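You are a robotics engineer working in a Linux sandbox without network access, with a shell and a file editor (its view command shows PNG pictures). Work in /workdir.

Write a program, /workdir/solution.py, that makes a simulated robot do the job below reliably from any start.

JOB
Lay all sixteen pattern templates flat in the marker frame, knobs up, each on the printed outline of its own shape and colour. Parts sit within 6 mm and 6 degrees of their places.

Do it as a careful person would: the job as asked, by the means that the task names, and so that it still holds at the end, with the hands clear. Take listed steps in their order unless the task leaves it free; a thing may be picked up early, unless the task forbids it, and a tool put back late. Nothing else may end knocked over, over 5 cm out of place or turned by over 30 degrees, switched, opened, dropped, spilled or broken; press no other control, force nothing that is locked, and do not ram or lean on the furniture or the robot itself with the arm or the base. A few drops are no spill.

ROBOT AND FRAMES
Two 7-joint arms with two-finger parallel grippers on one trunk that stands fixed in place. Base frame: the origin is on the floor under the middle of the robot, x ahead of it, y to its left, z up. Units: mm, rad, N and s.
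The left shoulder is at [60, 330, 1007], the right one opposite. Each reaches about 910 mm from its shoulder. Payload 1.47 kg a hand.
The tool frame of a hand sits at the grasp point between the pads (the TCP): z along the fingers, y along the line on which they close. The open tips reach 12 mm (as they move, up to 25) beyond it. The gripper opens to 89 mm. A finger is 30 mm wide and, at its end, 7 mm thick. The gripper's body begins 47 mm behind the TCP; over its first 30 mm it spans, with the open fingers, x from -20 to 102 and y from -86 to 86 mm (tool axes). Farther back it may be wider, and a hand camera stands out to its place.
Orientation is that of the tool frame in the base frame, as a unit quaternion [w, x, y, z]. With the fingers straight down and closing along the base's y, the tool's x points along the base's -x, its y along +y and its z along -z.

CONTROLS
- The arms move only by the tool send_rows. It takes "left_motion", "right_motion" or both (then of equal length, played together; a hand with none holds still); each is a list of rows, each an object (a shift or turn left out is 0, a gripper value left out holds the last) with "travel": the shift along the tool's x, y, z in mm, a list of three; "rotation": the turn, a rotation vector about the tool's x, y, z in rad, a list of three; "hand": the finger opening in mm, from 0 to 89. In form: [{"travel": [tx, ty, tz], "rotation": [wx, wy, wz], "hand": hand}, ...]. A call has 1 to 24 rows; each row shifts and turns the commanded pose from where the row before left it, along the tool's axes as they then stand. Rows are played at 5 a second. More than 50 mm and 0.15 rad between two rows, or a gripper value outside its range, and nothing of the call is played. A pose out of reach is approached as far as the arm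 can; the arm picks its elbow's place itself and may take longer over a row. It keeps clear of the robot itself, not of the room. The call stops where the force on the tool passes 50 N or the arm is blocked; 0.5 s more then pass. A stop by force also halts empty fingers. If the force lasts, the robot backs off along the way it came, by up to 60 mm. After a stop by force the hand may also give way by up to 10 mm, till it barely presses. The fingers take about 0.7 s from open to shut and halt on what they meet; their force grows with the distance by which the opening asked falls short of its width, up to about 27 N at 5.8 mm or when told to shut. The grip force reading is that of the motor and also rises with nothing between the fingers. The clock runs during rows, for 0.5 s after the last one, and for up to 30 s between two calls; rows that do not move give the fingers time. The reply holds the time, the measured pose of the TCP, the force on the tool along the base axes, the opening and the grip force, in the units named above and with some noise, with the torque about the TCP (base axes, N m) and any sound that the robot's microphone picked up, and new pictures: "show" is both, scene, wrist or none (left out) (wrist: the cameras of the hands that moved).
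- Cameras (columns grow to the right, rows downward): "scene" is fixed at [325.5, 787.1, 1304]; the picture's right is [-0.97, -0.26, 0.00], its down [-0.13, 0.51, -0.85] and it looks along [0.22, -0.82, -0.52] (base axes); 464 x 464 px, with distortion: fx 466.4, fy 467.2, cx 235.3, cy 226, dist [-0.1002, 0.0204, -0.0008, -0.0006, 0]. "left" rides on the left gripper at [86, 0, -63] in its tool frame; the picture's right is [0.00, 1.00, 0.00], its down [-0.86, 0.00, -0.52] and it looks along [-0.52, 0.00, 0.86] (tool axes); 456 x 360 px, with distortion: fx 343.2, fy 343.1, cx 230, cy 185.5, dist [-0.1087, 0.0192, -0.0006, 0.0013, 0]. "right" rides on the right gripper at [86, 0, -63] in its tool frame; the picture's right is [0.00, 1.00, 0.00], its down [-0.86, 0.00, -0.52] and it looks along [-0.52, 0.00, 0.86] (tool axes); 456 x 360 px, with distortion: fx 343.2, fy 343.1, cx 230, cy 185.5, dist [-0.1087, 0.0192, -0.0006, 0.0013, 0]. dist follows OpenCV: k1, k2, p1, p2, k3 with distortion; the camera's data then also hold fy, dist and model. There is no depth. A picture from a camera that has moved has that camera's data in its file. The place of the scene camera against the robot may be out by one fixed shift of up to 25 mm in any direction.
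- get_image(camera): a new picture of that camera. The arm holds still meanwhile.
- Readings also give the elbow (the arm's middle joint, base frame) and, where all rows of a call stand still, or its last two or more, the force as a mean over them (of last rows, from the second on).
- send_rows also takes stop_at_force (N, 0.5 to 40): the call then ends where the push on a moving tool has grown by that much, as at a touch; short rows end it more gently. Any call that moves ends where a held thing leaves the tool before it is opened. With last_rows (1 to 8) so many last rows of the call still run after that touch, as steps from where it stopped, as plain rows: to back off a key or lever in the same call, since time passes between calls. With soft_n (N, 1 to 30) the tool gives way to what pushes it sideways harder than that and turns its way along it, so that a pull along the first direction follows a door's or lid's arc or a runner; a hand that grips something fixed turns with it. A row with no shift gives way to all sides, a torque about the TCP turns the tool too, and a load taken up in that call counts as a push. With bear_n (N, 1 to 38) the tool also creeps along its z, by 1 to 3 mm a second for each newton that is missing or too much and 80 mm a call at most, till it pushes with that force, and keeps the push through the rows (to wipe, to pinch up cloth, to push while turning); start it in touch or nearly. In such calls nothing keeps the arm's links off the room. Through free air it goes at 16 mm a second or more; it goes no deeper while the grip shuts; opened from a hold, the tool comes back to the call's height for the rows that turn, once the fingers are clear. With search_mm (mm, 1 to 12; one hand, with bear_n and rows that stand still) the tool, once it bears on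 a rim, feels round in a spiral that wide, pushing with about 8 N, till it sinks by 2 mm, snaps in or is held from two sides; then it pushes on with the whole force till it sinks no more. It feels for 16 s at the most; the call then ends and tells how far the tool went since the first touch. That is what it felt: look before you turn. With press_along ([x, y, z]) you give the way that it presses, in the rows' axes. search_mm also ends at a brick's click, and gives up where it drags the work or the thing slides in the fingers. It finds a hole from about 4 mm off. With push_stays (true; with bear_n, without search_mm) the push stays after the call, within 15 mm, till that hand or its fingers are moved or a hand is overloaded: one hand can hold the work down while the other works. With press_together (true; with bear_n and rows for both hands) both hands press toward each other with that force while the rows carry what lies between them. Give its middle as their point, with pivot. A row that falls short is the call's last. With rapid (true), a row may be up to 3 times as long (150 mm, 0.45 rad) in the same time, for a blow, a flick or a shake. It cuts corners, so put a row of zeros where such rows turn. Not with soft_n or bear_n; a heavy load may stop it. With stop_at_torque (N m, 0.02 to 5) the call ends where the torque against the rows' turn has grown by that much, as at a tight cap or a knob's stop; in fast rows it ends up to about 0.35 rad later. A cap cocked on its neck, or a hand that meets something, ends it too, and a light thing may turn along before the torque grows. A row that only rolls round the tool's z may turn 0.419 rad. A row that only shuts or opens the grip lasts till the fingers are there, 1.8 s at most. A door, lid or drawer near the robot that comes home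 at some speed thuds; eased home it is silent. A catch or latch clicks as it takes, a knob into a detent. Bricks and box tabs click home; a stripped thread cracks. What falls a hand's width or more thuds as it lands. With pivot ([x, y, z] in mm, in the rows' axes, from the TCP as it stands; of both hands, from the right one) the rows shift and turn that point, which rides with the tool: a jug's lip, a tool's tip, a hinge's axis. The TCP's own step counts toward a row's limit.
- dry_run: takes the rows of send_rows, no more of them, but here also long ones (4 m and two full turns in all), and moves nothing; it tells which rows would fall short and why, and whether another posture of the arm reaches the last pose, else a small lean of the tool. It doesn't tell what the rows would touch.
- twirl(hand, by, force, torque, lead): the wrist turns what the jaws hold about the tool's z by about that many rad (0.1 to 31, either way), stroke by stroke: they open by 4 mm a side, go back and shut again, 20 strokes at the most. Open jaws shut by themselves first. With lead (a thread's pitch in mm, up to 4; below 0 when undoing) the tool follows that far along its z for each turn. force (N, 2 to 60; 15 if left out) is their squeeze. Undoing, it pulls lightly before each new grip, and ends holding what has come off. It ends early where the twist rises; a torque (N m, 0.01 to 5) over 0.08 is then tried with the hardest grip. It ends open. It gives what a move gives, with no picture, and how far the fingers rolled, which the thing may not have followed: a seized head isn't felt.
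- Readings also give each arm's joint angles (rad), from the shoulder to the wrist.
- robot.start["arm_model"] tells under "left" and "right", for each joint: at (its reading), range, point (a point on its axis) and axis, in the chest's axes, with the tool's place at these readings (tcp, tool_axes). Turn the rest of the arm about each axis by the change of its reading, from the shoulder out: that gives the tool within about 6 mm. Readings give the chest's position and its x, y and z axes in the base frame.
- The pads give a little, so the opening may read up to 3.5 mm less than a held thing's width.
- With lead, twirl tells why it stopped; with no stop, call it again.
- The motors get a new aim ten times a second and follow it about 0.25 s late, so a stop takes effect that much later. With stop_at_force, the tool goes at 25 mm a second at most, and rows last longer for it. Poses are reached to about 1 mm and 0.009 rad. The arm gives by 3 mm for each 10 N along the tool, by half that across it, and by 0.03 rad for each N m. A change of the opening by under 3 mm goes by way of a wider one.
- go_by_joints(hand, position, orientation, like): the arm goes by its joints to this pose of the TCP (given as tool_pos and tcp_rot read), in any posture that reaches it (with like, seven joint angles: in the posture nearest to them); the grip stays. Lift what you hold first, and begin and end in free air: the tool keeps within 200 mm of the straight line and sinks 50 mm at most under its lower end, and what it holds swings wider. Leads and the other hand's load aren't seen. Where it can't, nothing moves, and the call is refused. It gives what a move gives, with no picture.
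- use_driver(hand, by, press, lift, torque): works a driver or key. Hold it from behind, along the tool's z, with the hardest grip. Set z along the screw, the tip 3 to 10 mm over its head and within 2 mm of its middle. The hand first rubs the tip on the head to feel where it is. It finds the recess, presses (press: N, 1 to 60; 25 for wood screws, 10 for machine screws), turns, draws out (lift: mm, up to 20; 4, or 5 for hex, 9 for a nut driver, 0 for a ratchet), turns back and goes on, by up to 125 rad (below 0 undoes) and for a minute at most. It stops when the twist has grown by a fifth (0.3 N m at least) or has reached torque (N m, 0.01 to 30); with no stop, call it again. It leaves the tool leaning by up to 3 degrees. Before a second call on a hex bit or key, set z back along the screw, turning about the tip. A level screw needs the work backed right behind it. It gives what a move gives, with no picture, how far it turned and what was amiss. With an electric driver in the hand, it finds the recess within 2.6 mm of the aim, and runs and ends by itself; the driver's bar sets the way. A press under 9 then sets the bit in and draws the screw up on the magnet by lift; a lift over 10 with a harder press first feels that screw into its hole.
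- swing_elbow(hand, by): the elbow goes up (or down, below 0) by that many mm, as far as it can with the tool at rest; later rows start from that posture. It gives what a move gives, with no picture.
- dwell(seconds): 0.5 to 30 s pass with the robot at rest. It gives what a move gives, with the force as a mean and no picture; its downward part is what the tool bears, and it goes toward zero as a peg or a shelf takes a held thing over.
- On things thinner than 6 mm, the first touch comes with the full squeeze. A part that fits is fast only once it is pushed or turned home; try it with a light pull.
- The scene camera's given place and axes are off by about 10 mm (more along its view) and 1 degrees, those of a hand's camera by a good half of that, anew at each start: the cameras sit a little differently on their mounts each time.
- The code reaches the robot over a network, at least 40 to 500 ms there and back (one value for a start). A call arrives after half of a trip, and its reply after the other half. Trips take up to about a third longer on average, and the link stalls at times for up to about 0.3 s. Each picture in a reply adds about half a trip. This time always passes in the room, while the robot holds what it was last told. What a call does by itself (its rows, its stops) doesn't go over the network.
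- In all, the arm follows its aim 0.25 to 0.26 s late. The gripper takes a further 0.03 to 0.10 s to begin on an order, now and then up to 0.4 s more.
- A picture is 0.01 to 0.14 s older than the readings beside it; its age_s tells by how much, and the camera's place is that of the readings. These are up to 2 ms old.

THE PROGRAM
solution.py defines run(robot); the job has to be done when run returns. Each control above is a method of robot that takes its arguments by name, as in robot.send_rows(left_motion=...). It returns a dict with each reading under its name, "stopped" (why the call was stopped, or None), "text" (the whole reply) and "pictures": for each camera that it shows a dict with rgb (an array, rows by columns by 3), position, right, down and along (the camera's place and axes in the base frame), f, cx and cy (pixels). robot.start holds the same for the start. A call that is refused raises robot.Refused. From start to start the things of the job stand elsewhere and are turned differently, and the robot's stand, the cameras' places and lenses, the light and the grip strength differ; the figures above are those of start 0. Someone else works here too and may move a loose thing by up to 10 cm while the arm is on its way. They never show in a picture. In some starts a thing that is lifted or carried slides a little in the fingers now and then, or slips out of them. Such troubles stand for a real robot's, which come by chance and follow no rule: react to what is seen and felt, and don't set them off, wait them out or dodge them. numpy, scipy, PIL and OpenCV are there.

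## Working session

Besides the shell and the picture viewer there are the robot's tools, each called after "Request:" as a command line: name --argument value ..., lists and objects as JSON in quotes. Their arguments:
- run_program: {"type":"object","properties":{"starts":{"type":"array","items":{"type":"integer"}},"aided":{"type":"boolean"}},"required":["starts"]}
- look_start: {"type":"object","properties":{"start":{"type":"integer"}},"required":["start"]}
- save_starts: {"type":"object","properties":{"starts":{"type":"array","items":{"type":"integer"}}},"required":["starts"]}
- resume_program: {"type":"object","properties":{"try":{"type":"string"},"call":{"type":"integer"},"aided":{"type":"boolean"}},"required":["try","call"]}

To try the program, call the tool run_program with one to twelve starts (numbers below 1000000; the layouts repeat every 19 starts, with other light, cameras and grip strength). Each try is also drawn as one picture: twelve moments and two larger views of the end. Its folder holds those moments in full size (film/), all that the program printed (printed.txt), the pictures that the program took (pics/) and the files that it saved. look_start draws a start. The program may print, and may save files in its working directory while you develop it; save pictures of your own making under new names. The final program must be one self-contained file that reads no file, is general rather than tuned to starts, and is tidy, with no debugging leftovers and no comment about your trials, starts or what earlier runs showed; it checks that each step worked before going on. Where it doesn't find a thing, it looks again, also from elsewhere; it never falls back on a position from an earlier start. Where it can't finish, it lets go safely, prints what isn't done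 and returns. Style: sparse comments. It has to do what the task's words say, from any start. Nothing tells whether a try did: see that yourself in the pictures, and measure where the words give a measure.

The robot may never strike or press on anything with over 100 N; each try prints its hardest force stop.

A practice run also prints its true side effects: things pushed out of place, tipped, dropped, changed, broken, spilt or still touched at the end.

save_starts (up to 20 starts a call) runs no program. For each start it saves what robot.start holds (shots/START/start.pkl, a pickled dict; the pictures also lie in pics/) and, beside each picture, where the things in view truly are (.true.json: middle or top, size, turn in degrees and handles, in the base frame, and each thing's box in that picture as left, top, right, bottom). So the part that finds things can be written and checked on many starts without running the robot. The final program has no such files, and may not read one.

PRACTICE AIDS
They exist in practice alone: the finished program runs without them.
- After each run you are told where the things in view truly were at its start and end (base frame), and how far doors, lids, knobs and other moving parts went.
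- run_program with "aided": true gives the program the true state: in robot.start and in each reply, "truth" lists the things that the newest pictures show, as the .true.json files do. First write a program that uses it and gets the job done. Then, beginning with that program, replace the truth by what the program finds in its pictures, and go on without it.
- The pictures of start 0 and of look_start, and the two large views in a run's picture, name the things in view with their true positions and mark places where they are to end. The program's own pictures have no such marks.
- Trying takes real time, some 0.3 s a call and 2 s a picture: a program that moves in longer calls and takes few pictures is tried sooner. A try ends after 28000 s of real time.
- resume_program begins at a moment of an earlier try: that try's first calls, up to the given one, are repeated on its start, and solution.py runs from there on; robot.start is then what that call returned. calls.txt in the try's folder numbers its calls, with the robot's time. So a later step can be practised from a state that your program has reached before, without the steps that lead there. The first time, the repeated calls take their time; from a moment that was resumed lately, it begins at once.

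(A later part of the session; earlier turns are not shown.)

```bash
cd /workdir && cat src/p2b_detect.py src/p4_survey.py
```

```text
# ---------------------------------------------------------------- finding templates

class Piece:
    """A template, the pictures that show it where it is now, and the slot it is seated in."""

    def __init__(self, shape, T, views=()):
        self.shape, self.T, self.views = shape, T, list(views)
        self.slot, self.failures = None, 0

    def solids(self):
        return self.shape.solids(self.T)


def solids_of(pieces):
    return [solid for piece in pieces for solid in piece.solids()]


class Patches:
    """A picture's patches of one colour: the knobs on them and the distance from their borders."""

    def __init__(self, view, colour, z, explained=()):
        self.view = view
        mask = colour_mask(view, colour).astype(np.uint8)
        size = np.clip(KNOB / view.scale(view.on_plane(view.centre, z)), 4, 16)
        light = brightness(view.rgb)
        spot = cv2.GaussianBlur(light, (0, 0), 1.5 * size) - cv2.GaussianBlur(light, (0, 0), 0.6 * size)
        peaks = (spot == cv2.dilate(spot, disc(size))) & (spot > 0.17) & view.clear & (mask == 0)
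        peaks &= cv2.GaussianBlur(mask.astype(np.float32), (0, 0), 1.3 * size) > 0.3
        self.knobs, self.spot = np.argwhere(peaks)[:, ::-1].astype(float), spot
        self.strengths = spot[peaks]
        mask = cv2.morphologyEx(mask, cv2.MORPH_OPEN, disc(1))
        outer = cv2.findContours(mask, cv2.RETR_EXTERNAL, cv2.CHAIN_APPROX_SIMPLE)[0]
        cv2.drawContours(mask, outer, -1, 1, -1)
        near = cv2.dilate(peaks.astype(np.uint8), disc(2.5 * size)) > 0
        knob = cv2.morphologyEx((near & (light < np.log(62))).astype(np.uint8), cv2.MORPH_OPEN, disc(size / 2))
        clear = view.clear & (cv2.dilate(knob, disc(2)) == 0)
        seams = cv2.Canny((cv2.GaussianBlur(light, (0, 0), 0.8) * 45).astype(np.uint8), 6, 12, L2gradient=True) > 0
        border = (mask > cv2.erode(mask, disc(1))) | (seams & (cv2.erode(mask, disc(3)) > 0))
        border &= cv2.erode(clear.astype(np.uint8), disc(2)) > 0
        for solid in explained:
            cover = view.cover([solid])
            border &= cv2.dilate(cover, disc(2)) == cv2.erode(cover, disc(3))
        distance = cv2.distanceTransform((~border).astype(np.uint8), cv2.DIST_L2, 3)
        self.distance = np.where(clear, np.where(mask > 0, -distance, distance), np.nan).astype(np.float32)

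    def at(self, picture, points):
        u, v = np.rint(self.view.project(points)).astype(int).T
        return picture[np.clip(v, 0, picture.shape[0] - 1), np.clip(u, 0, picture.shape[1] - 1)]

    def darkness(self, points):
        return np.where(self.view.sees(points), np.minimum(self.at(self.spot, points), 0.6), 0.1)

    def misfit(self, points):
        """How far (mm, capped) points of an outline lie off the border; a neighbour may continue the patch."""
        flat = points.reshape(-1, 3)
        d = self.at(self.distance, flat) * self.view.scale(flat[::1 + len(flat) // 50])
        return np.where(d < 0, np.minimum(-d, 5), np.minimum(d, 8)).reshape(points.shape[:-1])


def outline_misfit(shape, poses, patches):
    points = raised(shape.rim[::max(1, len(shape.rim) // 36)], PLATE - 1)
    points = points @ poses[:, :3, :3].transpose(0, 2, 1) + poses[:, None, :3, 3]
    misfit = np.array([p.misfit(points) for p in patches])
    misfit = (np.nansum(misfit, 2) + 3.0 * 3) / (np.isfinite(misfit).sum(2) + 3)
    return np.average(np.sort(misfit, 0), 0, 0.55 ** np.arange(len(patches)))


def fit_piece(shape, T, views, solids, spread, reaches, **options):
    def measure(at, reach):
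        return [m for view in views for m in piece_marks(view, at, shape, solids, reach)]
    return Fit(T, measure, spread, reaches, **options)


def best_views(views, point, count):
    """The pictures that show a place's surroundings best."""
    around = point + raised(np.vstack([RING[::2] * 18, RING[::2] * 50]), 0.0)
    merit = [view.sees(around).mean() ** 2 * view.sees(point[None])[0] * unit(view.eye - point)[2] ** 2
             / np.linalg.norm(view.eye - point) for view in views]
    return [views[i] for i in np.argsort(merit)[::-1][:count] if merit[i] > 0]


def colours_at(view, points, solids):
    points = points[view.visible(points, solids, 2.0)]
    return view.sample(view.project(points)[None])[0] if len(points) else np.zeros((0, 3))


def pale_plate(shape, T, views, solids):
    points = apply(T, raised(np.vstack([shape.points[::3] * part for part in (0.15, 0.45, 0.75)]), PLATE / 2))
    rgb = np.vstack([colours_at(view, points, solids + shape.solids(T)[1:] * int(apply(inv(T), view.eye)[2] > 0))
                     for view in views])
    return np.mean(np.r_[True, tint(rgb, shape.colour) < 0.065])


def light_knob(shape, T, views, solids):
    points = apply(T, np.outer([9, 13, 17, 20], UP))
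    rgb = np.vstack([colours_at(view, points, solids + shape.solids(T)[:1]) for view in views])
    return np.mean(np.r_[False, (rgb.max(1) > 110) | (tint(rgb, shape.colour) > 0.2)])


TILTS = [np.zeros(3)] + [raised(d * angle, 0.0) for angle, step in ((0.3, 2), (0.6, 2)) for d in RING[::step]]
TURNS = np.array([pose(rot=tilt) @ level((0, 0, 0), yaw) @ pose((0, 0, -(PLATE + HEIGHT) / 2))
                  for tilt in TILTS for yaw in np.radians(np.arange(0, 360, 8))])


def knob_places(view, pixel, near, table):
    """Where along its ray a dark spot may be, the likeliest first."""
    heights = np.arange(8, 57, 6)
    points = np.array([view.on_plane(pixel, table + height) for height in heights])
    return points[np.argsort(0.002 * abs(heights - 22) - sum(p.darkness(points) for p in near))[:4]]


def identify(knobs, colour, near, solids):
    """The template that fits the patches best with its knob at one of these places, and its misfit."""
    views, guesses = [p.view for p in near], []
    for shape in SHAPES.values():
        if shape.colour == colour:
            poses = np.concatenate([shifted(TURNS, knob) for knob in knobs])
            misfit = outline_misfit(shape, poses, near) + 0.6 * np.arccos(np.clip(poses[:, 2, 2], -1, 1))
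            for _ in range(3):
                best = poses[misfit.argmin()]
                guesses.append((misfit.min(), shape, best))
                alike = np.cos(yaw_of(best) - np.arctan2(poses[:, 1, 0] - poses[:, 0, 1], poses[:, 0, 0] + poses[:, 1, 1]))
                misfit[(alike > 0.85) & (poses[:, :3, 2] @ best[:3, 2] > 0.9)] = 99
    guesses.sort(key=lambda guess: guess[0])
    found = []
    for misfit, shape, T in guesses[:7]:
        if misfit < min(guesses[0][0] + 0.9, 4.0):
            fit = fit_piece(shape, T, views, solids, (8, 8, 6, 0.3, 0.3, 0.3), (7, 4, 2, 1))
            if tilt_of(fit.T) < STEEP and light_knob(shape, fit.T, views, solids) < 0.6:
                misfit = outline_misfit(shape, fit.T[None], near)[0] + 3 * (1 - fit.share)
                found.append((misfit, Piece(shape, fit.T, views), fit))
    return min(found, key=lambda f: f[0], default=(99, None, None))


def find_pieces(views, known, solids, table, wanted):
    """Templates in the pictures beside the known ones; wanted tells whether a place is of interest."""
    patches = {view: {colour: Patches(view, colour, table + 26) for colour in ("orange", "teal")} for view in views}
    knobs = [(unit(view.rays(pixel))[2] - 0.5 * strength, view, pixel, colour)
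             for view in views for colour, p in patches[view].items() for pixel, strength in zip(p.knobs, p.strengths)]
    found, failed = [], []
    for _, view, pixel, colour in sorted(knobs, key=lambda knob: knob[0]):
        place = view.on_plane(pixel, table + 24)
        close = [p for p in known + found if np.linalg.norm(p.T[:2, 3] - place[:2]) < 130]
        at = int(pixel[1]), int(pixel[0])
        if view.cover([Solid(RING * (KNOB + 4), 0, HEIGHT + 2, p.T) for p in close])[at] or not wanted(place):
            continue
        near = [patches[v][colour] for v in best_views(views, place, 4) or [view]]
        places = knob_places(view, pixel, near, table)
        beneath = [p for p in close if p.shape.colour == colour
                   and view.cover([Solid(inset(p.shape.outline, -5), -2, PLATE + 2, p.T)])[at]]
        if beneath and (min(apply(inv(p.T), places[0])[2] for p in beneath) < PLATE + 7
                        or sum(p.darkness(places[:1])[0] > 0.17 for p in near) < 2):
            continue
        if sum(np.linalg.norm(place - other) < 12 for other in failed) < 3:
            misfit, piece, fit = identify(places, colour, near, solids + solids_of(known + found))
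            if misfit < 2.6:
                piece.misfit, piece.fit = misfit, fit
                found.append(piece)
            else:
                failed.append(place)
                log("   unknown", places[0], colour, misfit, piece and piece.shape.name, len(beneath))
    return found


def any_turns():
    k = np.arange(150)[:, None] + 0.5
    angles = np.broadcast_arrays(k * 2.39996, np.arccos(1 - k / 75), np.radians(np.arange(0, 360, 10)))
    return Rotation.from_euler("ZYZ", np.stack(angles, -1).reshape(-1, 3)).as_matrix()


def outline_guesses(shape, patches, obstacles, middle):
    """The poses, in any attitude over a place on the table, whose outlines lie best on the patches' borders."""
    cell, span = 3.0, np.arange(-65, 66)
    grid = block_points(span, span, span[42:109]) * cell
    points, free = grid + middle, grid[:, 2] > -2
    for solid in obstacles:
        near = np.flatnonzero(((points > solid.low) & (points < solid.high)).all(1))
        free[near] &= solid.distance(points[near]) > -2
    cost = np.mean([np.nan_to_num(p.misfit(points), nan=3.0) for p in patches], 0)
    cost = np.where(free, cost, 12).astype(np.float32)
    inside = sum(p.at(p.distance, points) <= 0 for p in patches) >= max(2, 0.6 * len(patches))
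    centres = np.flatnonzero(inside & free & (abs(grid - UP * 30) < (125, 125, 29)).all(1))
    outline = raised(shape.rim[np.linspace(0, len(shape.rim) - 1, 24).astype(int)], 0.0)
    guesses = []
    for R in any_turns() if len(centres) else []:
        offsets = np.rint(outline @ R.T / cell).astype(int) @ (67, 131 * 67, 1)
        score = cost[offsets[:, None] + centres].mean(0)
        guesses.append((score.min(), pose(points[centres[score.argmin()]] - R[:, 2] * PLATE / 2, R)))
    return sorted(guesses, key=lambda guess: guess[0])[:200]


def search(shape, views, solids, obstacles, middle):
    """Looks for a template by its outline alone, as one that lies on its side or its back needs."""
    patches = [Patches(view, shape.colour, middle[2] + 26, [s for s in solids if s.colour]) for view in views]

    def discord(T):
        return pale_plate(shape, T, views, solids) + light_knob(shape, T, views, solids)

    guesses = [(score + discord(T), T) for score, T in outline_guesses(shape, patches, obstacles, middle)]
    tried, best, least = [], None, 3.0
    for score, T in sorted(guesses, key=lambda guess: guess[0]):
        if len(tried) < 24 and score < 3.5 and all(abs(T - other)[:3, :3].max() > 0.2 for other in tried):
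            tried.append(T)
            fit = fit_piece(shape, T, views, solids, (8, 8, 8, 0.3, 0.3, 0.3), (5, 3, 2, 1))
            off = [np.r_[3.0, p.misfit(apply(fit.T, silhouette(p.view, fit.T, shape)[0]))] for p in patches]
            misfit = np.nanmean(off) + 3 * (1 - fit.found / (fit.tried + 20)) + 4 * discord(fit.T)
            if misfit < least:
                best, least = Piece(shape, fit.T, views), misfit
                best.misfit = misfit
    return best


def painted(piece):
    """Whether some picture shows the template's colour all over its plate."""
    points = apply(piece.T, raised(piece.shape.points - 4 * piece.shape.outward, PLATE))
    seen = [colours_at(view, points, piece.solids()[1:]) for view in piece.views]
    return any(len(rgb) > 8 and (tint(rgb, piece.shape.colour) > 0.065).mean() > 0.8 for rgb in seen)


# ---------------------------------------------------------------- what is where

OPEN, LOOSE = 28.0, 21.0
FLAT = (1.0, 1.0, 0.01, 1e-4, 1e-4, 0.03)
FROM_ABOVE = [(0, 35), (0, 42), (0, 25), (40, 33), (-40, 33), (75, 31), (-75, 31), (0, 50), (150, 5), (0, 10)]
FROM_LEFT = [(80, 10), (120, 10), (60, 25), (50, 40), (25, 50)]
FROM_RIGHT = [(-azimuth, lean) for azimuth, lean in FROM_LEFT]
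FROM_BEHIND = [(150, -12), (-150, -12), (150, -20), (-150, -20), (0, 55)]
FROM_AHEAD = [(150, 25), (-150, 25), (120, 25), (-120, 25), (0, 12), (90, 35), (-90, 35), (0, 48)]


class GiveUp(Exception):
    pass


def aimed(target, distance, azimuth, lean):
    """The tool pose whose camera looks at a point from that far."""
    R = tool_turn(np.radians(azimuth), np.radians(lean))
    return pose(target - R @ (CAMERA[:3, 2] * distance + CAMERA[:3, 3]), R)


def within(T, half, points):
    return (abs(apply(inv(T), points)[..., :2]) < half).all(-1)


class Bench:
    """What is known of the table, and the looks that keep it up to date."""

    def __init__(self, robot):
        self.arms = [Arm(robot, "left"), Arm(robot, "right")]
        self.active = None
        self.wall = (max(arm.tool[0, 3] for arm in self.arms) + 180, 0.0)
        self.floor = robot.start["chest position"][2] - 250
        self.frame = self.board = None
        self.pieces = []

    @property
    def table(self):
        return self.floor - FRAME_BASE - BOARD_THICK

    def laid(self):
        return [piece for piece in self.pieces if piece.slot]

    def open_slots(self):
        return [slot for slot in SLOTS if all(piece.slot is not slot for piece in self.pieces)]

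    def solids(self, *without):
        return solids_of(p for p in self.pieces if p not in without) + rim_solids(self.frame)

    def room(self, without=None):
        solids = []
        if self.frame is not None:
            solids = self.solids(without) + [Solid(rectangle(*-FRAME_OUTER, *FRAME_OUTER), -FRAME_BASE, 0, self.frame)]
        if self.board is not None:
            solids.append(Solid(rectangle(*-BOARD_HALF, *BOARD_HALF), -BOARD_THICK, 0, self.board))
        return Room(self.wall, self.table, solids)

    def use(self, arm):
        """Only one arm at a time is over the table."""
        for other in self.arms:
            if other is not arm and np.linalg.norm(other.aim[:3, 3] - other.home[:3, 3]) > 30:
                other.travel(other.home, self.room())
        self.active = arm

    def take(self, arm, tool):
        self.use(arm)
        arm.travel(tool, self.room())
        return arm.look()

    def look_at(self, arm, target, distance, ways):
        """A picture, if there is one to be had, from the first (azimuth, lean) way that the arm can take."""
        toward = target - arm.kinematics.shoulder
        bearing = np.degrees(np.arctan2(toward[1], toward[0]))
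        tools = np.array([aimed(target, distance, bearing + azimuth, lean) for azimuth, lean in ways])
        good = (arm.kinematics.solve(tools)[1] > -0.05) & (self.room().slack(tools, OPEN) > 20)
        good &= (tools[:, 1, 3] * arm.side > -330) & (tools[:, 0, 3] > 230)
        for tool in tools[good][:2]:
            try:
                return [self.take(arm, tool)]
            except Retry as trouble:
                log("no view:", trouble)
        return []

    def look_round(self, point, distance=320):
        arm = self.arms[int(point[1] < 0)]
        target = np.array([min(point[0], self.wall[0] - 60), point[1], self.floor])
        return [v for ways in (FROM_ABOVE, FROM_LEFT, FROM_RIGHT) for v in self.look_at(arm, target, distance, ways)]

    def look_at_frame(self):
        views = []
        for arm in sorted(self.arms, key=lambda arm: arm is not self.active):
            target = self.frame[:3, 3] + (0, 45 * arm.side, 0)
            for ways in (FROM_ABOVE, FROM_LEFT if arm.side > 0 else FROM_RIGHT, FROM_BEHIND):
                views += self.look_at(arm, target, 290, ways)
        return views

    def sweep(self, shift=0.0):
        views = []
        for arm in sorted(self.arms, key=lambda arm: arm is not self.active):
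            for row, back in enumerate((120, 270, 410)):
                for side in (90, 270, 450)[::-1 if row == 1 else 1]:
                    middle = (self.frame if self.board is None else self.board)[1, 3]
                    target = np.array([self.wall[0] - back + shift / 2, middle + (side + shift) * arm.side, self.floor])
                    views += self.look_at(arm, target, 340, FROM_ABOVE)
        return views

    def first_look(self):
        """Finds the wall and the frame roughly, from where the hands can safely be."""
        views = []
        for arm in self.arms:
            views.append(arm.look())
            arm.grip(OPEN)
        for x, y, lean in ((450, 150, 60), (470, 260, 66), (430, 100, 45)):
            for arm in self.arms[::-1]:
                tool = pose((x, y * arm.side - 30, self.floor + 280), tool_turn(0.25 * arm.side, np.radians(lean)))
                views.append(self.take(arm, tool))
                arm.gains = 72 / mat_shade([view for view in views if view.arm is arm])
            for view in views:
                view.calibrate(view.arm.mount, view.arm.gains)
            (score, p, yaw), z = max((spot_frame(Map(views, z, 5), np.radians(np.arange(0, 360, 4))), z)
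                                     for z in self.floor + np.arange(-40, 41, 20))
            if score > 55000:
                self.floor, self.frame = z, level((*p, z), yaw)
                if self.find_wall(views):
                    return views
        raise GiveUp("the marker frame or the wall behind it was not found")

    def find_wall(self, views):
        score, edge, slope = spot_wall(Map(views, self.table, 1.5), self.frame[0, 3] + 110)
        if score > 8:
            self.wall = (edge + 6, slope)
        return score > 8

    def calibrate(self):
        """Measures how both cameras sit on their hands, with the frame's print as the target."""
        for _ in range(3):
            views, groups = self.first_look(), []
            for arm in self.arms:
                target = self.frame[:3, 3] + (0, 30 * arm.side, 0)
                taken = [view for ways in (FROM_ABOVE, FROM_LEFT, FROM_RIGHT, FROM_BEHIND, FROM_AHEAD)
                         for view in self.look_at(arm, target, 250, ways)]
                fits = [fit_frame([view], self.frame, [], (20, 20, 15, 0.03, 0.03, 0.1), (12, 7, 3.5, 1.5))
                        for view in taken]
                groups.append([fit for fit in fits if fit.share > 0.6 and fit.found > 150])
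                views += taken
            if min(map(len, groups)) < 3:
                continue
            frame, mounts, residual = fit_mounts(groups, self.frame)
            log("calibration", frame[:3, 3], residual, list(map(len, groups)))
            if residual < 0.5:
                self.frame, self.floor = frame, frame[2, 3]
                for arm, mount in zip(self.arms, mounts):
                    arm.mount = mount
                for view in views:
                    view.calibrate(view.arm.mount, view.arm.gains)
                return views
        raise GiveUp("the hand cameras could not be calibrated on the frame")

    def survey(self):
        views = self.calibrate() + self.sweep()
        self.find_wall(views)
        score, p, yaw = spot_board(Map(views, self.floor - FRAME_BASE, 2), np.radians(np.arange(-8, 8.1, 0.5)))
        if score < 20000:
            raise GiveUp("the board under the frame was not found")
        self.board = level((*p, self.floor - FRAME_BASE), yaw)
        self.update(views)

    def shift_frame(self, frame):
        frame = level((*frame[:2, 3], self.floor), yaw_of(frame))
        for piece in self.laid():
            piece.T = frame @ inv(self.frame) @ piece.T
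        self.frame = frame

    def track_frame(self, views, spread=(2, 2, 0.01, 1e-4, 1e-4, 0.01), reaches=(3.5, 1.5, 0.8)):
        """Follows the frame; tells whether the pictures show it about where it was."""
        laid = [(piece.shape, inv(self.frame) @ piece.T) for piece in self.laid()]
        loose = solids_of(piece for piece in self.pieces if not piece.slot)
        fit = fit_frame(views, self.frame, loose, spread, reaches, laid)
        log("   frame", fit.found, fit.tried, (fit.T - self.frame)[:2, 3], np.degrees(wrap(yaw_of(fit.T) - yaw_of(self.frame))))
        if fit.share > 0.55 and fit.found >= 15:
            self.shift_frame(fit.T)
        return fit.share > 0.55 or fit.tried < 15

    def find_frame(self):
        for distance in (380, 430):
            views = self.look_round(self.frame[:3, 3], distance)
            score, p, yaw = spot_frame(Map(views, self.floor, 3), np.radians(np.arange(0, 360, 3)))
            if views:
                self.shift_frame(level((*p, self.floor), yaw))
                if self.track_frame(views, (15, 15, 0.01, 1e-4, 1e-4, 0.1), (10, 6, 3, 1.5)):
                    return views
        raise Retry("the frame was not found again")

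    def settle(self, piece):
        """A template that is all but level lies on the frame's floor, the board or the table."""
        p = piece.T[:3, 3]
        z = self.table + BOARD_THICK * within(self.board, BOARD_HALF, p)
        z = self.floor if within(self.frame, FRAME_INNER, p) else z
        piece.slot = self.slot_of(piece)
        if piece.slot or (tilt_of(piece.T) < 0.07 and abs(p[2] - z) < 3.5):
            solids = self.solids(piece)
            free = fit_piece(piece.shape, piece.T, piece.views, solids, (1, 1, 1, 0.02, 0.02, 0.02), (1,))
            flat = fit_piece(piece.shape, level((*p[:2], z), yaw_of(piece.T)), piece.views, solids, FLAT, (2.5, 1))
            if piece.slot or abs(p[2] - z) < 1.0 or flat.share > free.share - 0.12:
                piece.T = flat.T

    def slot_of(self, piece):
        """The slot in which a template lies flat, if any."""
        place = inv(self.frame) @ piece.T
        if place[2, 3] < 1.2 and tilt_of(place) < 0.08:
            for slot in SLOTS:
                off = inv(slot.T) @ place
                if (slot.shape is piece.shape and np.linalg.norm(off[:2, 3]) < 4.8
                        and min(abs(wrap(yaw_of(off) - turn)) for turn in slot.shape.turns) < 0.075):
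                    return slot
        return None

    def confirm(self, piece, views):
        """Refits a template to new pictures; False where they show that it is no longer there."""
        views = best_views(views, piece.T[:3, 3], 4)
        if not views:
            return True
        spread = (2, 2, 1.5, 0.03, 0.03, 0.03)
        fit = fit_piece(piece.shape, piece.T, views, self.solids(piece), spread, (4, 2, 1))
        if max(map(fit.share_in, views)) < 0.6:
            piece.views and log("   not confirmed", piece.shape.name, fit.found, fit.tried)
            return fit.tried < 12
        if len(views) > 1 and fit.error[2] < 0.4:
            piece.T, piece.views = fit.T, views
            if piece.slot:
                log("   laid", piece.shape.name, (inv(piece.slot.T) @ inv(self.frame) @ fit.T)[:3, 3], np.degrees(tilt_of(fit.T)), fit.found, fit.tried)
            self.settle(piece)
        return True

    def on_bench(self, point):
        return within(self.board, BOARD_HALF + (170, 230), point) and self.room().to_wall(point) > -10

    def update(self, views):
        """Checks the frame and the known templates in new pictures, and adds the other templates in them."""
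        on_frame = best_views(views[::-1], self.frame[:3, 3], 3)
        if on_frame and not self.track_frame(on_frame):
            views = self.find_frame()
        gone = [piece for piece in self.pieces if not self.confirm(piece, views)]
        self.pieces = [piece for piece in self.pieces if piece not in gone]
        for slot in self.open_slots():
            T = shifted(self.frame @ slot.T, self.frame[:3, :2] @ slot.pack * 0.7)
            if all(np.linalg.norm((piece.T - T)[:2, 3]) > 15 for piece in self.pieces):
                piece = Piece(slot.shape, T)
                if self.confirm(piece, views) and piece.slot and painted(piece):
                    self.pieces.append(piece)
        for piece in find_pieces(views, self.pieces, rim_solids(self.frame), self.table, self.on_bench):
            self.pieces.append(piece)
            self.settle(piece)
            log("   found", piece.shape.name, piece.T[:3, 3], np.degrees(yaw_of(piece.T)), np.degrees(tilt_of(piece.T)), piece.misfit)
        # A laid template may only have been hidden by one that fell on it.
        self.pieces += [piece for piece in gone if piece.slot in self.open_slots() and self.confirm(piece, views)]

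    def missing(self):
        return [shape for shape in SHAPES.values()
                if sum(piece.shape is shape for piece in self.pieces) < sum(slot.shape is shape for slot in SLOTS)]

    def inspect(self, point):
        """Looks at a place from three sides, also for missing templates that have tumbled over."""
        views = self.look_round(point)
        self.update(views)
        for shape in self.missing() if views else []:
            piece = search(shape, views, self.solids(), self.room().solids, np.r_[point[:2], self.table])
            log("   search", shape.name, piece and piece.T[:3, 3], piece and np.degrees(tilt_of(piece.T)), piece and piece.misfit)
            if piece:
                self.pieces.append(piece)
                self.settle(piece)

    def look_again(self, shift, near):
        """Goes over the whole table, and then place by place while a template is missing."""
        self.update(self.sweep(shift) + self.look_at_frame())
        places = apply(self.board, block_points([-110, 90], np.arange(-450, 451, 180), [0]) + (shift / 2, shift, 0))
        for place in sorted(places, key=lambda place: np.linalg.norm(place - near)):
            if self.missing():
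                self.inspect(place)
```

```bash
cd /workdir && cat src/p3_motion.py src/p5_job.py
```

```text
# ---------------------------------------------------------------- room for the hand

def block_points(xs, ys, zs):
    return np.stack(np.meshgrid(xs, ys, zs), -1).reshape(-1, 3).astype(float)


BODY_POINTS = np.vstack([
    block_points([-22, 0, 22], [-52, -26, 0, 26, 52], [-47]),
    block_points([-31, 31], [-52, 0, 52], [-90]),
    block_points([-61], [-24, 0, 24], [-88, -128]),
    block_points([74], [-14, -5, 5, 14], [-74, -98]),
    block_points([84, 94], [-14, -5, 5, 14], [-58]),
    block_points([104], [-14, -5, 5, 14], [-66, -86]),
    raised(RING[::2] * 43, -160.0), raised(RING[::2] * 43, -290.0)])


def finger_points(gap):
    h = gap / 2
    one = np.vstack([block_points(np.linspace(-15, 15, 7), [h, h + 7], [FINGERTIP]),
                     block_points([-15, 15], [h, h + 7], [19]),
                     block_points(np.linspace(-15, 15, 7), [h, h + 13], [13]),
                     block_points([-15, -5, 5, 15], [h + 13], [2]),
                     block_points([-15, 15], [h + 26], [-14]),
                     block_points([-12, 12], [h + 46], [-55])])
    return np.vstack([one, one * (1, -1, 1)])


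class Room:
    """The wall, the table top and the things on it."""

    def __init__(self, wall, table, solids):
        self.wall, self.table, self.solids = wall, table, solids
        self.top = max([table] + [solid.high[2] for solid in solids])

    def to_wall(self, points):
        return self.wall[0] + self.wall[1] * points[..., 1] - points[..., 0]

    def clearance(self, poses, points):
        """For each pose, how far (30 at most) the points that ride on it stay off everything."""
        P = points @ poses[:, :3, :3].transpose(0, 2, 1) + poses[:, None, :3, 3]
        d = np.minimum(np.minimum(self.to_wall(P), P[..., 2] - self.table), 30.0)
        low, high = P.min((0, 1)), P.max((0, 1))
        for solid in self.solids:
            if (solid.low - 30 < high).all() and (solid.high + 30 > low).all():
                near = ((P > solid.low - 30) & (P < solid.high + 30)).all(-1)
                d[near] = np.minimum(d[near], solid.distance(P[near]))
        return d.min(1)

    def slack(self, tools, gap):
        """Room left beyond the margins, which are narrow for the fingers."""
        tools = np.reshape(tools, (-1, 4, 4))
        return np.minimum(4 * (self.clearance(tools, finger_points(gap)) - 0.5),
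                          self.clearance(tools, BODY_POINTS) - 4)


def between(A, B, step=40.0, turn=0.13):
    """Poses from A (left out) to B."""
    spin = rotvec(B[:3, :3] @ A[:3, :3].T)
    shift = B[:3, 3] - A[:3, 3]
    count = max(1, int(np.ceil(max(np.linalg.norm(shift) / step, np.linalg.norm(spin) / turn))))
    return [pose(A[:3, 3] + shift * t, pose(rot=spin * t)[:3, :3] @ A[:3, :3])
            for t in np.arange(1, count + 1) / count]


# ---------------------------------------------------------------- the arms

class Retry(Exception):
    """A step did not work; the job looks again and plans anew."""


class Kinematics:
    def __init__(self, start, name):
        model = start["arm_model"][name]
        chest = pose(start["chest position"], Rotation.from_matrix(np.array(start["chest axes"]).T).as_matrix())
        self.at, self.range = np.array(model["at"]), np.array(model["range"])
        self.points = apply(chest, np.array(model["point"]))
        self.axes = unit(np.array(model["axis"]) @ chest[:3, :3].T)
        self.tool = chest @ pose(model["tcp"], Rotation.from_matrix(np.array(model["tool_axes"]).T).as_matrix())
        self.shoulder = self.points[0]

    def forward(self, q):
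        """Tool poses and Jacobians for rows of joint angles."""
        R, t = np.tile(np.eye(3), (len(q), 1, 1)), np.zeros((len(q), 3))
        points, axes = [], []
        for point, axis, angle in zip(self.points, self.axes, (q - self.at).T):
            points.append(R @ point + t)
            axes.append(R @ axis)
            R = R @ Rotation.from_rotvec(angle[:, None] * axis).as_matrix()
            t = points[-1] - R @ point
        T = np.tile(np.eye(4), (len(q), 1, 1))
        T[:, :3, :3], T[:, :3, 3] = R @ self.tool[:3, :3], R @ self.tool[:3, 3] + t
        points, axes = np.stack(points, 1), np.stack(axes, 1)
        return T, np.concatenate([np.cross(axes, T[:, None, :3, 3] - points) / 300, axes], 2)

    def track(self, q, tools, steps, free):
        for _ in range(steps):
            T, J = self.forward(q)
            error = np.hstack([(tools[:, :3, 3] - T[:, :3, 3]) / 300,
                               rotvec(tools[:, :3, :3] @ T[:, :3, :3].transpose(0, 2, 1))])
            J = J * np.array(free)[:, None]
            step = (J @ np.linalg.solve(J.transpose(0, 2, 1) @ J + 1e-3 * np.eye(6), error[..., None]))[..., 0]
            q = q + step / np.maximum(1, abs(step).max(1) / 0.4)[:, None]
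        return q, np.linalg.norm(error, axis=1)

    def ease(self, q, error):
        """How far (rad) a posture is from a joint's end, a stretched arm or a straight wrist."""
        ends = np.minimum(q - self.range[:, 0], self.range[:, 1] - q).min(1)
        ease = np.minimum.reduce([ends - 0.1, q[:, 3] - 0.72, q[:, 5] - 0.2])
        return np.where(error < 0.005, ease, -1.0)

    def solve(self, tools):
        """Elbow-up postures for tool poses, and their ease."""
        tools = np.reshape(tools, (-1, 4, 4))
        wrist = tools[:, :3, 3] - 247 * tools[:, :3, 2] - self.shoulder
        q = np.tile([0, 0.4, 0, 1.7, 0, 1.0, 0], (len(tools), 1))
        q[:, 0] = np.arctan2(wrist[:, 1], wrist[:, 0]) * np.sign(self.axes[0, 2])
        T, J = self.forward(q)
        x = tools[:, :3, 0]
        q[:, 6] = np.arctan2((np.cross(T[:, :3, 0], x) * J[:, 6, 3:]).sum(1), (T[:, :3, 0] * x).sum(1))
        q, error = self.track(q, tools, 11, [1, 1, 0, 1, 1, 1, 1])
        q[:, 6] = wrap(q[:, 6])
        return q, self.ease(q, error)


class Arm:
    def __init__(self, robot, name):
        self.robot, self.name = robot, name
        self.side = 1 if name == "left" else -1
        self.kinematics = Kinematics(robot.start, name)
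        self.mount, self.gains = pose(CAMERA[:3, :3].T @ CAMERA[:3, 3]), np.ones(3)
        self.read(robot.start)
        self.aim = self.tool
        self.home = pose((300, 470 * self.side, 1000), tool_turn(0.5 * self.side, 0))

    def read(self, reply):
        w, x, y, z = reply[self.name + "_tcp_rot"]
        self.tool = pose(reply[self.name + "_tool_pos"], Rotation.from_quat([x, y, z, w]).as_matrix())
        self.q = np.array(reply[self.name + "_joint angles"])
        self.gap = reply[self.name + "_finger_gap"]
        self.force = np.array(reply.get(self.name + "_mean force", reply[self.name + "_wrist_force"]))
        self.torque = np.array(reply[self.name + "_wrist_torque"])
        self.reply = reply

    def holds(self):
        return 1.2 < self.gap < 17

    def view(self):
        view = View(self.reply["pictures"][self.name], self.tool, self.gap)
        view.arm = self
        view.calibrate(self.mount, self.gains)
        return view

    def look(self):
        self.send([self.aim], show="wrist")
        return self.view()

    def rows(self, path):
        rows, last = [], self.aim
        for tool in path:
            step, last = inv(last) @ tool, tool
            rows.append({"travel": step[:3, 3].tolist(), "rotation": rotvec(step).tolist()})
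        return rows

    def send(self, path, gap=None, **options):
        """Plays a path; tells whether it ran to its end."""
        for first in range(0, len(path), 24):
            part = path[first:first + 24]
            rows = self.rows(part)
            if gap is not None:
                rows[0]["hand"] = float(gap)
            try:
                self.read(self.robot.send_rows(**{self.name + "_motion": rows}, **options))
            except self.robot.Refused as refusal:
                raise Retry(str(refusal))
            if any("out of reach" in key for key in self.reply):
                self.aim = self.tool
                raise Retry("the arm fell short")
            if self.reply["stopped"]:
                self.aim = self.tool
                return False
            self.aim = part[-1]
        return True

    def move(self, *tools, gap=None, **options):
        """Through free air, coming gently to rest."""
        path = [self.aim] + [T for A, B in zip((self.aim,) + tools, tools) for T in between(A, B)]
        if not self.send(path[1:-1] + between(path[-2], path[-1], 14.0, 0.06) + [path[-1]], gap, **options):
            raise Retry(self.reply["stopped"])

    def feel(self, tool, force=3.0, step=4.0):
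        """A slow move that ends at a touch; tells whether it arrived."""
        return self.send(between(self.aim, tool, step, 0.008 * step) + [tool], stop_at_force=force)

    def trim(self, tool, within=0.45):
        """Takes out what the readings show to be left of a move."""
        for _ in range(3):
            shift, spin = tool[:3, 3] - self.tool[:3, 3], rotvec(tool[:3, :3] @ self.tool[:3, :3].T)
            if np.linalg.norm(shift[:2]) < within and abs(shift[2]) < 2 * within and abs(spin).max() < 0.013 * within:
                break
            self.aim = self.tool
            self.move(tool)

    def grip(self, gap, **options):
        self.send([self.aim] * 3, gap, **options)

    def can_play(self, path):
        picked = np.unique(np.rint(np.linspace(0, len(path) - 1, 24)).astype(int))
        reply = self.robot.dry_run(**{self.name + "_motion": self.rows([path[i] for i in picked])})
        return "short" not in reply["text"]

    def swing(self, tool, q):
        x, y, z, w = Rotation.from_matrix(tool[:3, :3]).as_quat().tolist()
        try:
            self.read(self.robot.go_by_joints(hand=self.name, position=tool[:3, 3].tolist(),
                                              orientation=[w, x, y, z], like=q.tolist()))
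        except self.robot.Refused:
            return False
        if self.reply["stopped"] or np.linalg.norm(self.tool[:3, 3] - tool[:3, 3]) > 8:
            self.aim = self.tool
            raise Retry("a swing of the arm ended early")
        self.aim = tool
        return True

    def joint_ways(self, start, end):
        """Postures from one tool pose to another: in one swing, and in stages that keep to the line between."""
        q, ease = self.kinematics.solve(end)
        here, error = self.kinematics.track(self.q[None], start[None], 8, np.ones(7))
        if ease[0] > -0.25 and error[0] < 0.02:
            yield np.vstack([here, q])
            t = np.linspace(0, 1, 5)[:, None]
            stages = here + (q - here) * t
            tools = self.kinematics.forward(stages)[0]
            tools[:, :3, 3] = start[:3, 3] + (end - start)[:3, 3] * t
            yield self.kinematics.track(stages, tools, 8, np.ones(7))[0]

    def travel(self, tool, room, load=None):
        """To a pose in the elbow-up posture, drawing up and back from the wall as far as is needed."""
        points = np.vstack([BODY_POINTS, finger_points(self.gap)] + ([] if load is None else [load]))

        def drawn_back(T, height, distance=-np.inf):
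            p = T[:3, 3]
            return shifted(T, (min(0, room.to_wall(p) - distance), 0, max(0, room.table + height - p[2])))

        for height, distance in ((120, 0), (140, 110), (160, 170), (200, 230), (260, 300)):
            start, end = drawn_back(self.aim, height, distance), drawn_back(tool, height, distance)
            for way in self.joint_ways(start, end):
                sweep = np.vstack([np.linspace(a, b, 25) for a, b in zip(way, way[1:])])
                if room.clearance(self.kinematics.forward(sweep)[0], points).min() < 30:
                    continue
                if np.linalg.norm(start[:3, 3] - self.aim[:3, 3]) > 1:
                    self.move(drawn_back(self.aim, 120), start)
                if all(self.swing(T, q) for T, q in zip([*self.kinematics.forward(way)[0][1:-1], end], way[1:])):
                    if np.linalg.norm(tool[:3, 3] - end[:3, 3]) > 1:
                        self.move(drawn_back(tool, 120), tool)
                    return
        raise Retry("no free way for the arm")

    def carry(self, tool, room, load, then):
        """Takes a load low over everything to a pose, from which a further one must be in reach."""
        points = np.vstack([BODY_POINTS, finger_points(self.gap), load])
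        q = self.kinematics.solve(tool)[0][0]
        shift = tool[:3, 3] - self.aim[:3, 3]
        t = np.linspace(0, 1, 2 + int(max(np.linalg.norm(shift) / 35, abs(q - self.q).max() / 0.09)))[:, None]
        path = self.kinematics.forward(self.q + (q - self.q) * t)[0]
        path[0], path[-1] = self.aim, tool
        path[:, :3, 3] = self.aim[:3, 3] + shift * t
        P = points @ path[:, :3, :3].transpose(0, 2, 1) + path[:, None, :3, 3]
        path[:, 0, 3] -= np.maximum(0, 20 - room.to_wall(P).min(1))
        path[:, 2, 3] += np.maximum(0, room.top + 9 - P[..., 2].min(1))
        if self.can_play([*path, tool, then]):
            self.move(*path, tool)
        else:
            self.travel(tool, room, load)


# ---------------------------------------------------------------- grips and places

AZIMUTHS = np.radians(np.arange(0, 360, 15))
LEANS = np.radians([-60, -45, -30, -15, 0, 10, 20, 30, 40, 50, 60, 72])
BACK_OFF = 70.0
MOST_FAILURES = 7


def grip_on_knob(azimuth, lean):
    """The tool in a template's axes: the fingers' lower corner just over the plate and close to the knob."""
    R, tilt = tool_turn(azimuth, lean), abs(lean)
    shift = np.sign(lean) * 15 * np.cos(tilt) * np.clip(tilt / 0.68 - 0.25, 0, 1.6)
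    tip = np.array([shift * np.cos(azimuth), shift * np.sin(azimuth), PLATE + 2 + 15 * np.sin(tilt)])
    return pose(tip - FINGERTIP * R[:, 2], R)


GRIPS = np.array([[grip_on_knob(azimuth, lean) for lean in LEANS] for azimuth in AZIMUTHS])
LEAN_COST = np.array([9.0, 6.0, 3.0, 1.2, 0.15, 0.0, 0.0, 0.2, 0.7, 2.0, 4.0, 7.0])
RESTING = np.clip(np.arange(len(LEANS)), 2, 9)


def pinches(shape):
    """Tool poses in a template's axes that take the plate by an edge, clear of the knob, and their costs."""
    grips, costs = [], []
    for point, outward in zip(*edge_points(shape.outline, 11.0, 7.0)):
        for skew, depth, side in block_points([-0.5, 0, 0.5], [8, 11], [-1, 1]):
            way = level((0, 0, 0), skew)[:3, :3] @ np.r_[-outward, 0]
            tip = pose(np.r_[point, PLATE / 2] + depth * way, np.column_stack([np.cross(side * UP, way), side * UP, way]))
            x, _, z = inv(tip)[:3, 3]
            if np.hypot(max(abs(x) - 15, 0), max(z, 0)) > KNOB + 1.5:
                for pitch in (0, -0.3, 0.3, -0.6, 0.6):
                    grips.append(backed(tip @ pose(rot=(pitch, 0, 0)), FINGERTIP))
                    costs.append(8 * pitch ** 2 + abs(skew) + (11 - depth) / 5 + abs(x) / 25 + abs(z) / 50)
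    return np.array(grips), np.array(costs)


def is_pinch(grip):
    return abs(grip[2, 1]) > 0.7


def squared(grip):
    """The grip as the closing fingers make it: a pinched plate turns flat between the pads."""
    if not is_pinch(grip):
        return grip
    pitch = np.arctan(grip[2, 2] / grip[2, 1])
    return backed(backed(grip, -FINGERTIP) @ pose(rot=(pitch, 0, 0)), FINGERTIP)


def tipped(shape, grip):
    """How a template stands over its resting place as it is let go: edge first if it is held very aslant."""
    most = 0.66 if is_pinch(grip) else LEANS[RESTING[-1]] if grip[2, 0] > 0 else -LEANS[RESTING[0]]
    T = pose(rot=unit(np.cross(UP, grip[:3, 2])) * max(0, np.arccos(np.clip(-grip[2, 2], -1, 1)) - most))
    return shifted(T, -UP * apply(T, raised(shape.outline, 0.0))[:, 2].min())


def backed(tool, by=BACK_OFF):
    return tool @ pose((0, 0, -by))


def way_in_slack(room, tools, gap):
    ways = [backed(tools, by) for by in (0, 8, 20, 40, BACK_OFF)] + [shifted(tools, UP * 20), shifted(tools, UP * 45)]
    return np.min([room.slack(way, gap) for way in ways], 0)


def gaps(outline, obstacles, shifts):
    """The least gap between a convex outline and convex obstacles, for each shift of the outline."""
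    least = np.full(len(shifts), np.inf)
    for obstacle in obstacles:
        axes = np.vstack([normals(outline), -normals(obstacle)])
        apart = (obstacle @ axes.T).min(0) - (outline @ axes.T).max(0)
        least = np.minimum(least, (apart - shifts @ axes.T).max(1))
    return least


def footprint(shape, T):
    return apply(T, raised(shape.outline, 0.0))[::1 if T[2, 2] > 0 else -1, :2]


def rim_outlines(T):
    return [solid.corners[:4, :2] for solid in rim_solids(T)]


class Move:
    """A template taken with one grip to a slot (turned one of its ways) or to a resting place."""

    def __init__(self, cost, arm, piece, grip, slot=None, turn=0.0, rest=None):
        self.cost, self.arm, self.piece, self.grip = cost, arm, piece, grip
        self.slot, self.turn, self.rest = slot, turn, rest


class Planner:
    def __init__(self, bench):
        self.bench = bench
        self.random = np.random.default_rng(0)

    def costs(self, tools, room, gap):
        """For each arm and tool pose, how awkward it is to get there; infinite where it can't be done."""
        flat = tools.reshape(-1, 4, 4)
        slack = way_in_slack(room, flat, gap)
        costs = np.full((2, len(flat)), np.inf)
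        for cost, arm in zip(costs, self.bench.arms):
            ok = (slack > 0) & (np.linalg.norm(flat[:, :3, 3] - arm.kinematics.shoulder, axis=1) < 930)
            ok &= flat[:, 1, 3] * arm.side > -330
            if ok.any():
                ease = np.minimum(arm.kinematics.solve(flat[ok])[1], arm.kinematics.solve(backed(flat[ok]))[1] + 0.05)
                cost[ok] = (np.where(ease > -0.1, 25 * np.maximum(0, 0.25 - ease) ** 2, np.inf)
                            + 0.02 * np.maximum(0, 12 - slack[ok]) ** 2)
        return costs.reshape(2, *tools.shape[:-2])

    def resting_places(self, piece, near, count, in_frame):
        """Level places, well apart, with the turns at which a template lies free there."""
        bench, room = self.bench, self.bench.room(piece)
        others = [footprint(p.shape, p.T) for p in bench.pieces if p is not piece] + rim_outlines(bench.frame)
        places = []
        for T, half in ((bench.board, BOARD_HALF), (bench.frame, FRAME_INNER))[:1 + in_frame]:
            x, y = (np.arange(-h + 30, h - 29, 15) for h in half)
            points = apply(T, block_points(x, y, [0]))
            if T is bench.board:
                points = points[~within(bench.frame, FRAME_OUTER, points)]
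            free = []
            for yaw in AZIMUTHS:
                outline = footprint(piece.shape, level((0, 0, 0), yaw))
                corners = points[:, None] + raised(outline, 0.0)
                free.append((gaps(outline, others, points[:, :2]) > 9) & within(T, half + 3, corners).all(1)
                            & (room.to_wall(corners).min(1) > 25))
            places += [(p, turns) for p, turns in zip(points, np.array(free).T) if turns.any()]
        places.sort(key=lambda place: np.linalg.norm(place[0][:2] - near) - 120 * place[1].mean())
        chosen = []
        for point, turns in places:
            if len(chosen) < count and all(np.linalg.norm(point - other) > 70 for other, _ in chosen):
                chosen.append((point, turns))
        return chosen

    def plan(self, piece, slot):
        bench, room = self.bench, self.bench.room(piece)
        taking = self.costs(piece.T @ GRIPS, room, OPEN) + LEAN_COST
        if tilt_of(piece.T) > STEEP or not np.isfinite(taking.min()):
            return self.aside(piece)
        taking += self.random.uniform(0, min(piece.failures, 3) * 1.5, taking.shape)
        taking += np.array([0.3 * (arm is not bench.active) for arm in bench.arms])[:, None, None]
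        laying = np.array([self.costs(bench.frame @ slot.T @ level((*slot.pack @ slot.T[:2, :2], 0), turn) @ GRIPS,
                                      room, LOOSE) for turn in slot.shape.turns])
        laying[..., (LEANS < -0.3) | (LEANS > 0.9)] = np.inf
        total = taking + laying
        turn, arm, azimuth, lean = at = np.unravel_index(total.argmin(), total.shape)
        best = Move(total[at], bench.arms[arm], piece, GRIPS[azimuth, lean], slot, slot.shape.turns[turn])
        if best.cost < 4 or not np.isfinite(laying.min()):
            return best
        laying = laying.min(0) + LEAN_COST
        near = np.array([min(piece.T[0, 3], bench.frame[0, 3]) - 60, (piece.T[1, 3] + 2 * bench.frame[1, 3]) / 3])
        for point, free in self.resting_places(piece, near, 7, True):
            resting = self.costs(shifted(GRIPS, point), room, OPEN)
            for k in np.flatnonzero(free):
                turned = np.roll(resting, -k, 1)
                first = taking + turned[..., RESTING]
                cost = first.min() + min((laying + turned).min(), 30 + abs(point[1]) / 50) + 3
                if cost < best.cost:
                    arm, azimuth, lean = np.unravel_index(first.argmin(), first.shape)
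                    best = Move(cost, bench.arms[arm], piece, GRIPS[azimuth, lean], rest=level(point, AZIMUTHS[k]))
        return best

    def ways_to_rest(self, arm, piece, grip):
        """Places on the board at which a template can be set down with this grip, the easiest first."""
        room, ways = self.bench.room(piece), []
        for point, free in self.resting_places(piece, np.array([520, piece.T[1, 3]]), 8, False):
            rests = np.array([level(point, yaw) for yaw in AZIMUTHS[free]])
            costs = self.costs(rests @ tipped(piece.shape, grip) @ grip, room, LOOSE)[self.bench.arms.index(arm)]
            ways.append((costs.min() + np.linalg.norm(point - piece.T[:3, 3]) / 200, rests[costs.argmin()]))
        return [rest for cost, rest in sorted(ways, key=lambda way: way[0]) if np.isfinite(cost)]

    def aside(self, piece):
        """A move to a free place on the board, where the template comes to lie knob up."""
        room, (grips, costs) = self.bench.room(piece), pinches(piece.shape)
        costs = self.costs(piece.T @ grips, room, LOOSE) + costs + 4
        if tilt_of(piece.T) < STEEP:
            grips = np.concatenate([grips, GRIPS.reshape(-1, 4, 4)])
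            costs = np.hstack([costs, (self.costs(piece.T @ GRIPS, room, OPEN) + LEAN_COST).reshape(2, -1)])
        costs += self.random.uniform(0, min(piece.failures, 3), costs.shape)
        for arm, k in zip(*np.unravel_index(np.argsort(costs, None)[:12], costs.shape)):
            if np.isfinite(costs[arm, k]):
                for rest in self.ways_to_rest(self.bench.arms[arm], piece, squared(grips[k])):
                    return Move(costs[arm, k] + 40, self.bench.arms[arm], piece, grips[k], rest=rest)
        return Move(np.inf, None, piece, None)

    def clearing(self, piece):
        """A move, if one is needed, for another loose template that lies in the frame or on this one."""
        frame = apply(self.bench.frame, raised(rectangle(*-FRAME_INNER, *FRAME_INNER), 0.0))[:, :2]
        for other in self.bench.pieces:
            if other is not piece and not other.slot and other.failures < MOST_FAILURES:
                under = [frame] + [footprint(piece.shape, piece.T)] * int(other.T[2, 3] > piece.T[2, 3] + 3)
                if gaps(footprint(other.shape, other.T), under, np.zeros((1, 2)))[0] < -1:
                    move = self.aside(other)
                    if np.isfinite(move.cost):
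                        return move
        return None

    def next_move(self, patient):
        """The best move for the next open slot; unless patient, for a later one if that has none."""
        for slot in self.bench.open_slots()[:1 if patient else None]:
            moves = [self.clearing(piece) or self.plan(piece, slot) for piece in self.bench.pieces
                     if piece.shape is slot.shape and not piece.slot and piece.failures < MOST_FAILURES]
            move = min(moves, key=lambda move: move.cost, default=None)
            if move and np.isfinite(move.cost):
                return move
        return None

    def berths(self, slot):
        """In the frame: where a template goes in with most room, and where it lies packed against the others."""
        bench = self.bench
        obstacles = rim_outlines(np.eye(4)) + [footprint(p.shape, inv(bench.frame) @ p.T) for p in bench.laid()]
        filled = [piece.slot for piece in bench.laid()]
        pack = slot.pack * all(other in filled for other in SLOTS[:SLOTS.index(slot)])
        steps = np.arange(-3.6, 3.7, 0.15)
        shifts = block_points(steps, steps, [0])[:, :2]
        turns = np.radians(np.arange(-1.5, 1.6, 0.25))[:, None]
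        gap = np.array([gaps(footprint(slot.shape, slot.T @ level((0, 0, 0), turn)), obstacles, shifts)
                        for turn in turns[:, 0]])
        entering = -np.minimum(gap, 2.4) + 0.04 * np.linalg.norm(shifts - pack, axis=1) + 14 * abs(turns)
        lying = 4 * np.maximum(0, -gap) + np.linalg.norm(shifts - pack, axis=1) + 70 * abs(turns)
        best = [np.unravel_index(cost.argmin(), cost.shape) for cost in (entering, lying)]
        log("   berths", shifts[best[0][1]], gap[best[0]], shifts[best[1][1]], gap[best[1]])
        return [shifted(slot.T @ level((0, 0, 0), turns[i, 0]), (*shifts[j], 0)) for i, j in best]
```

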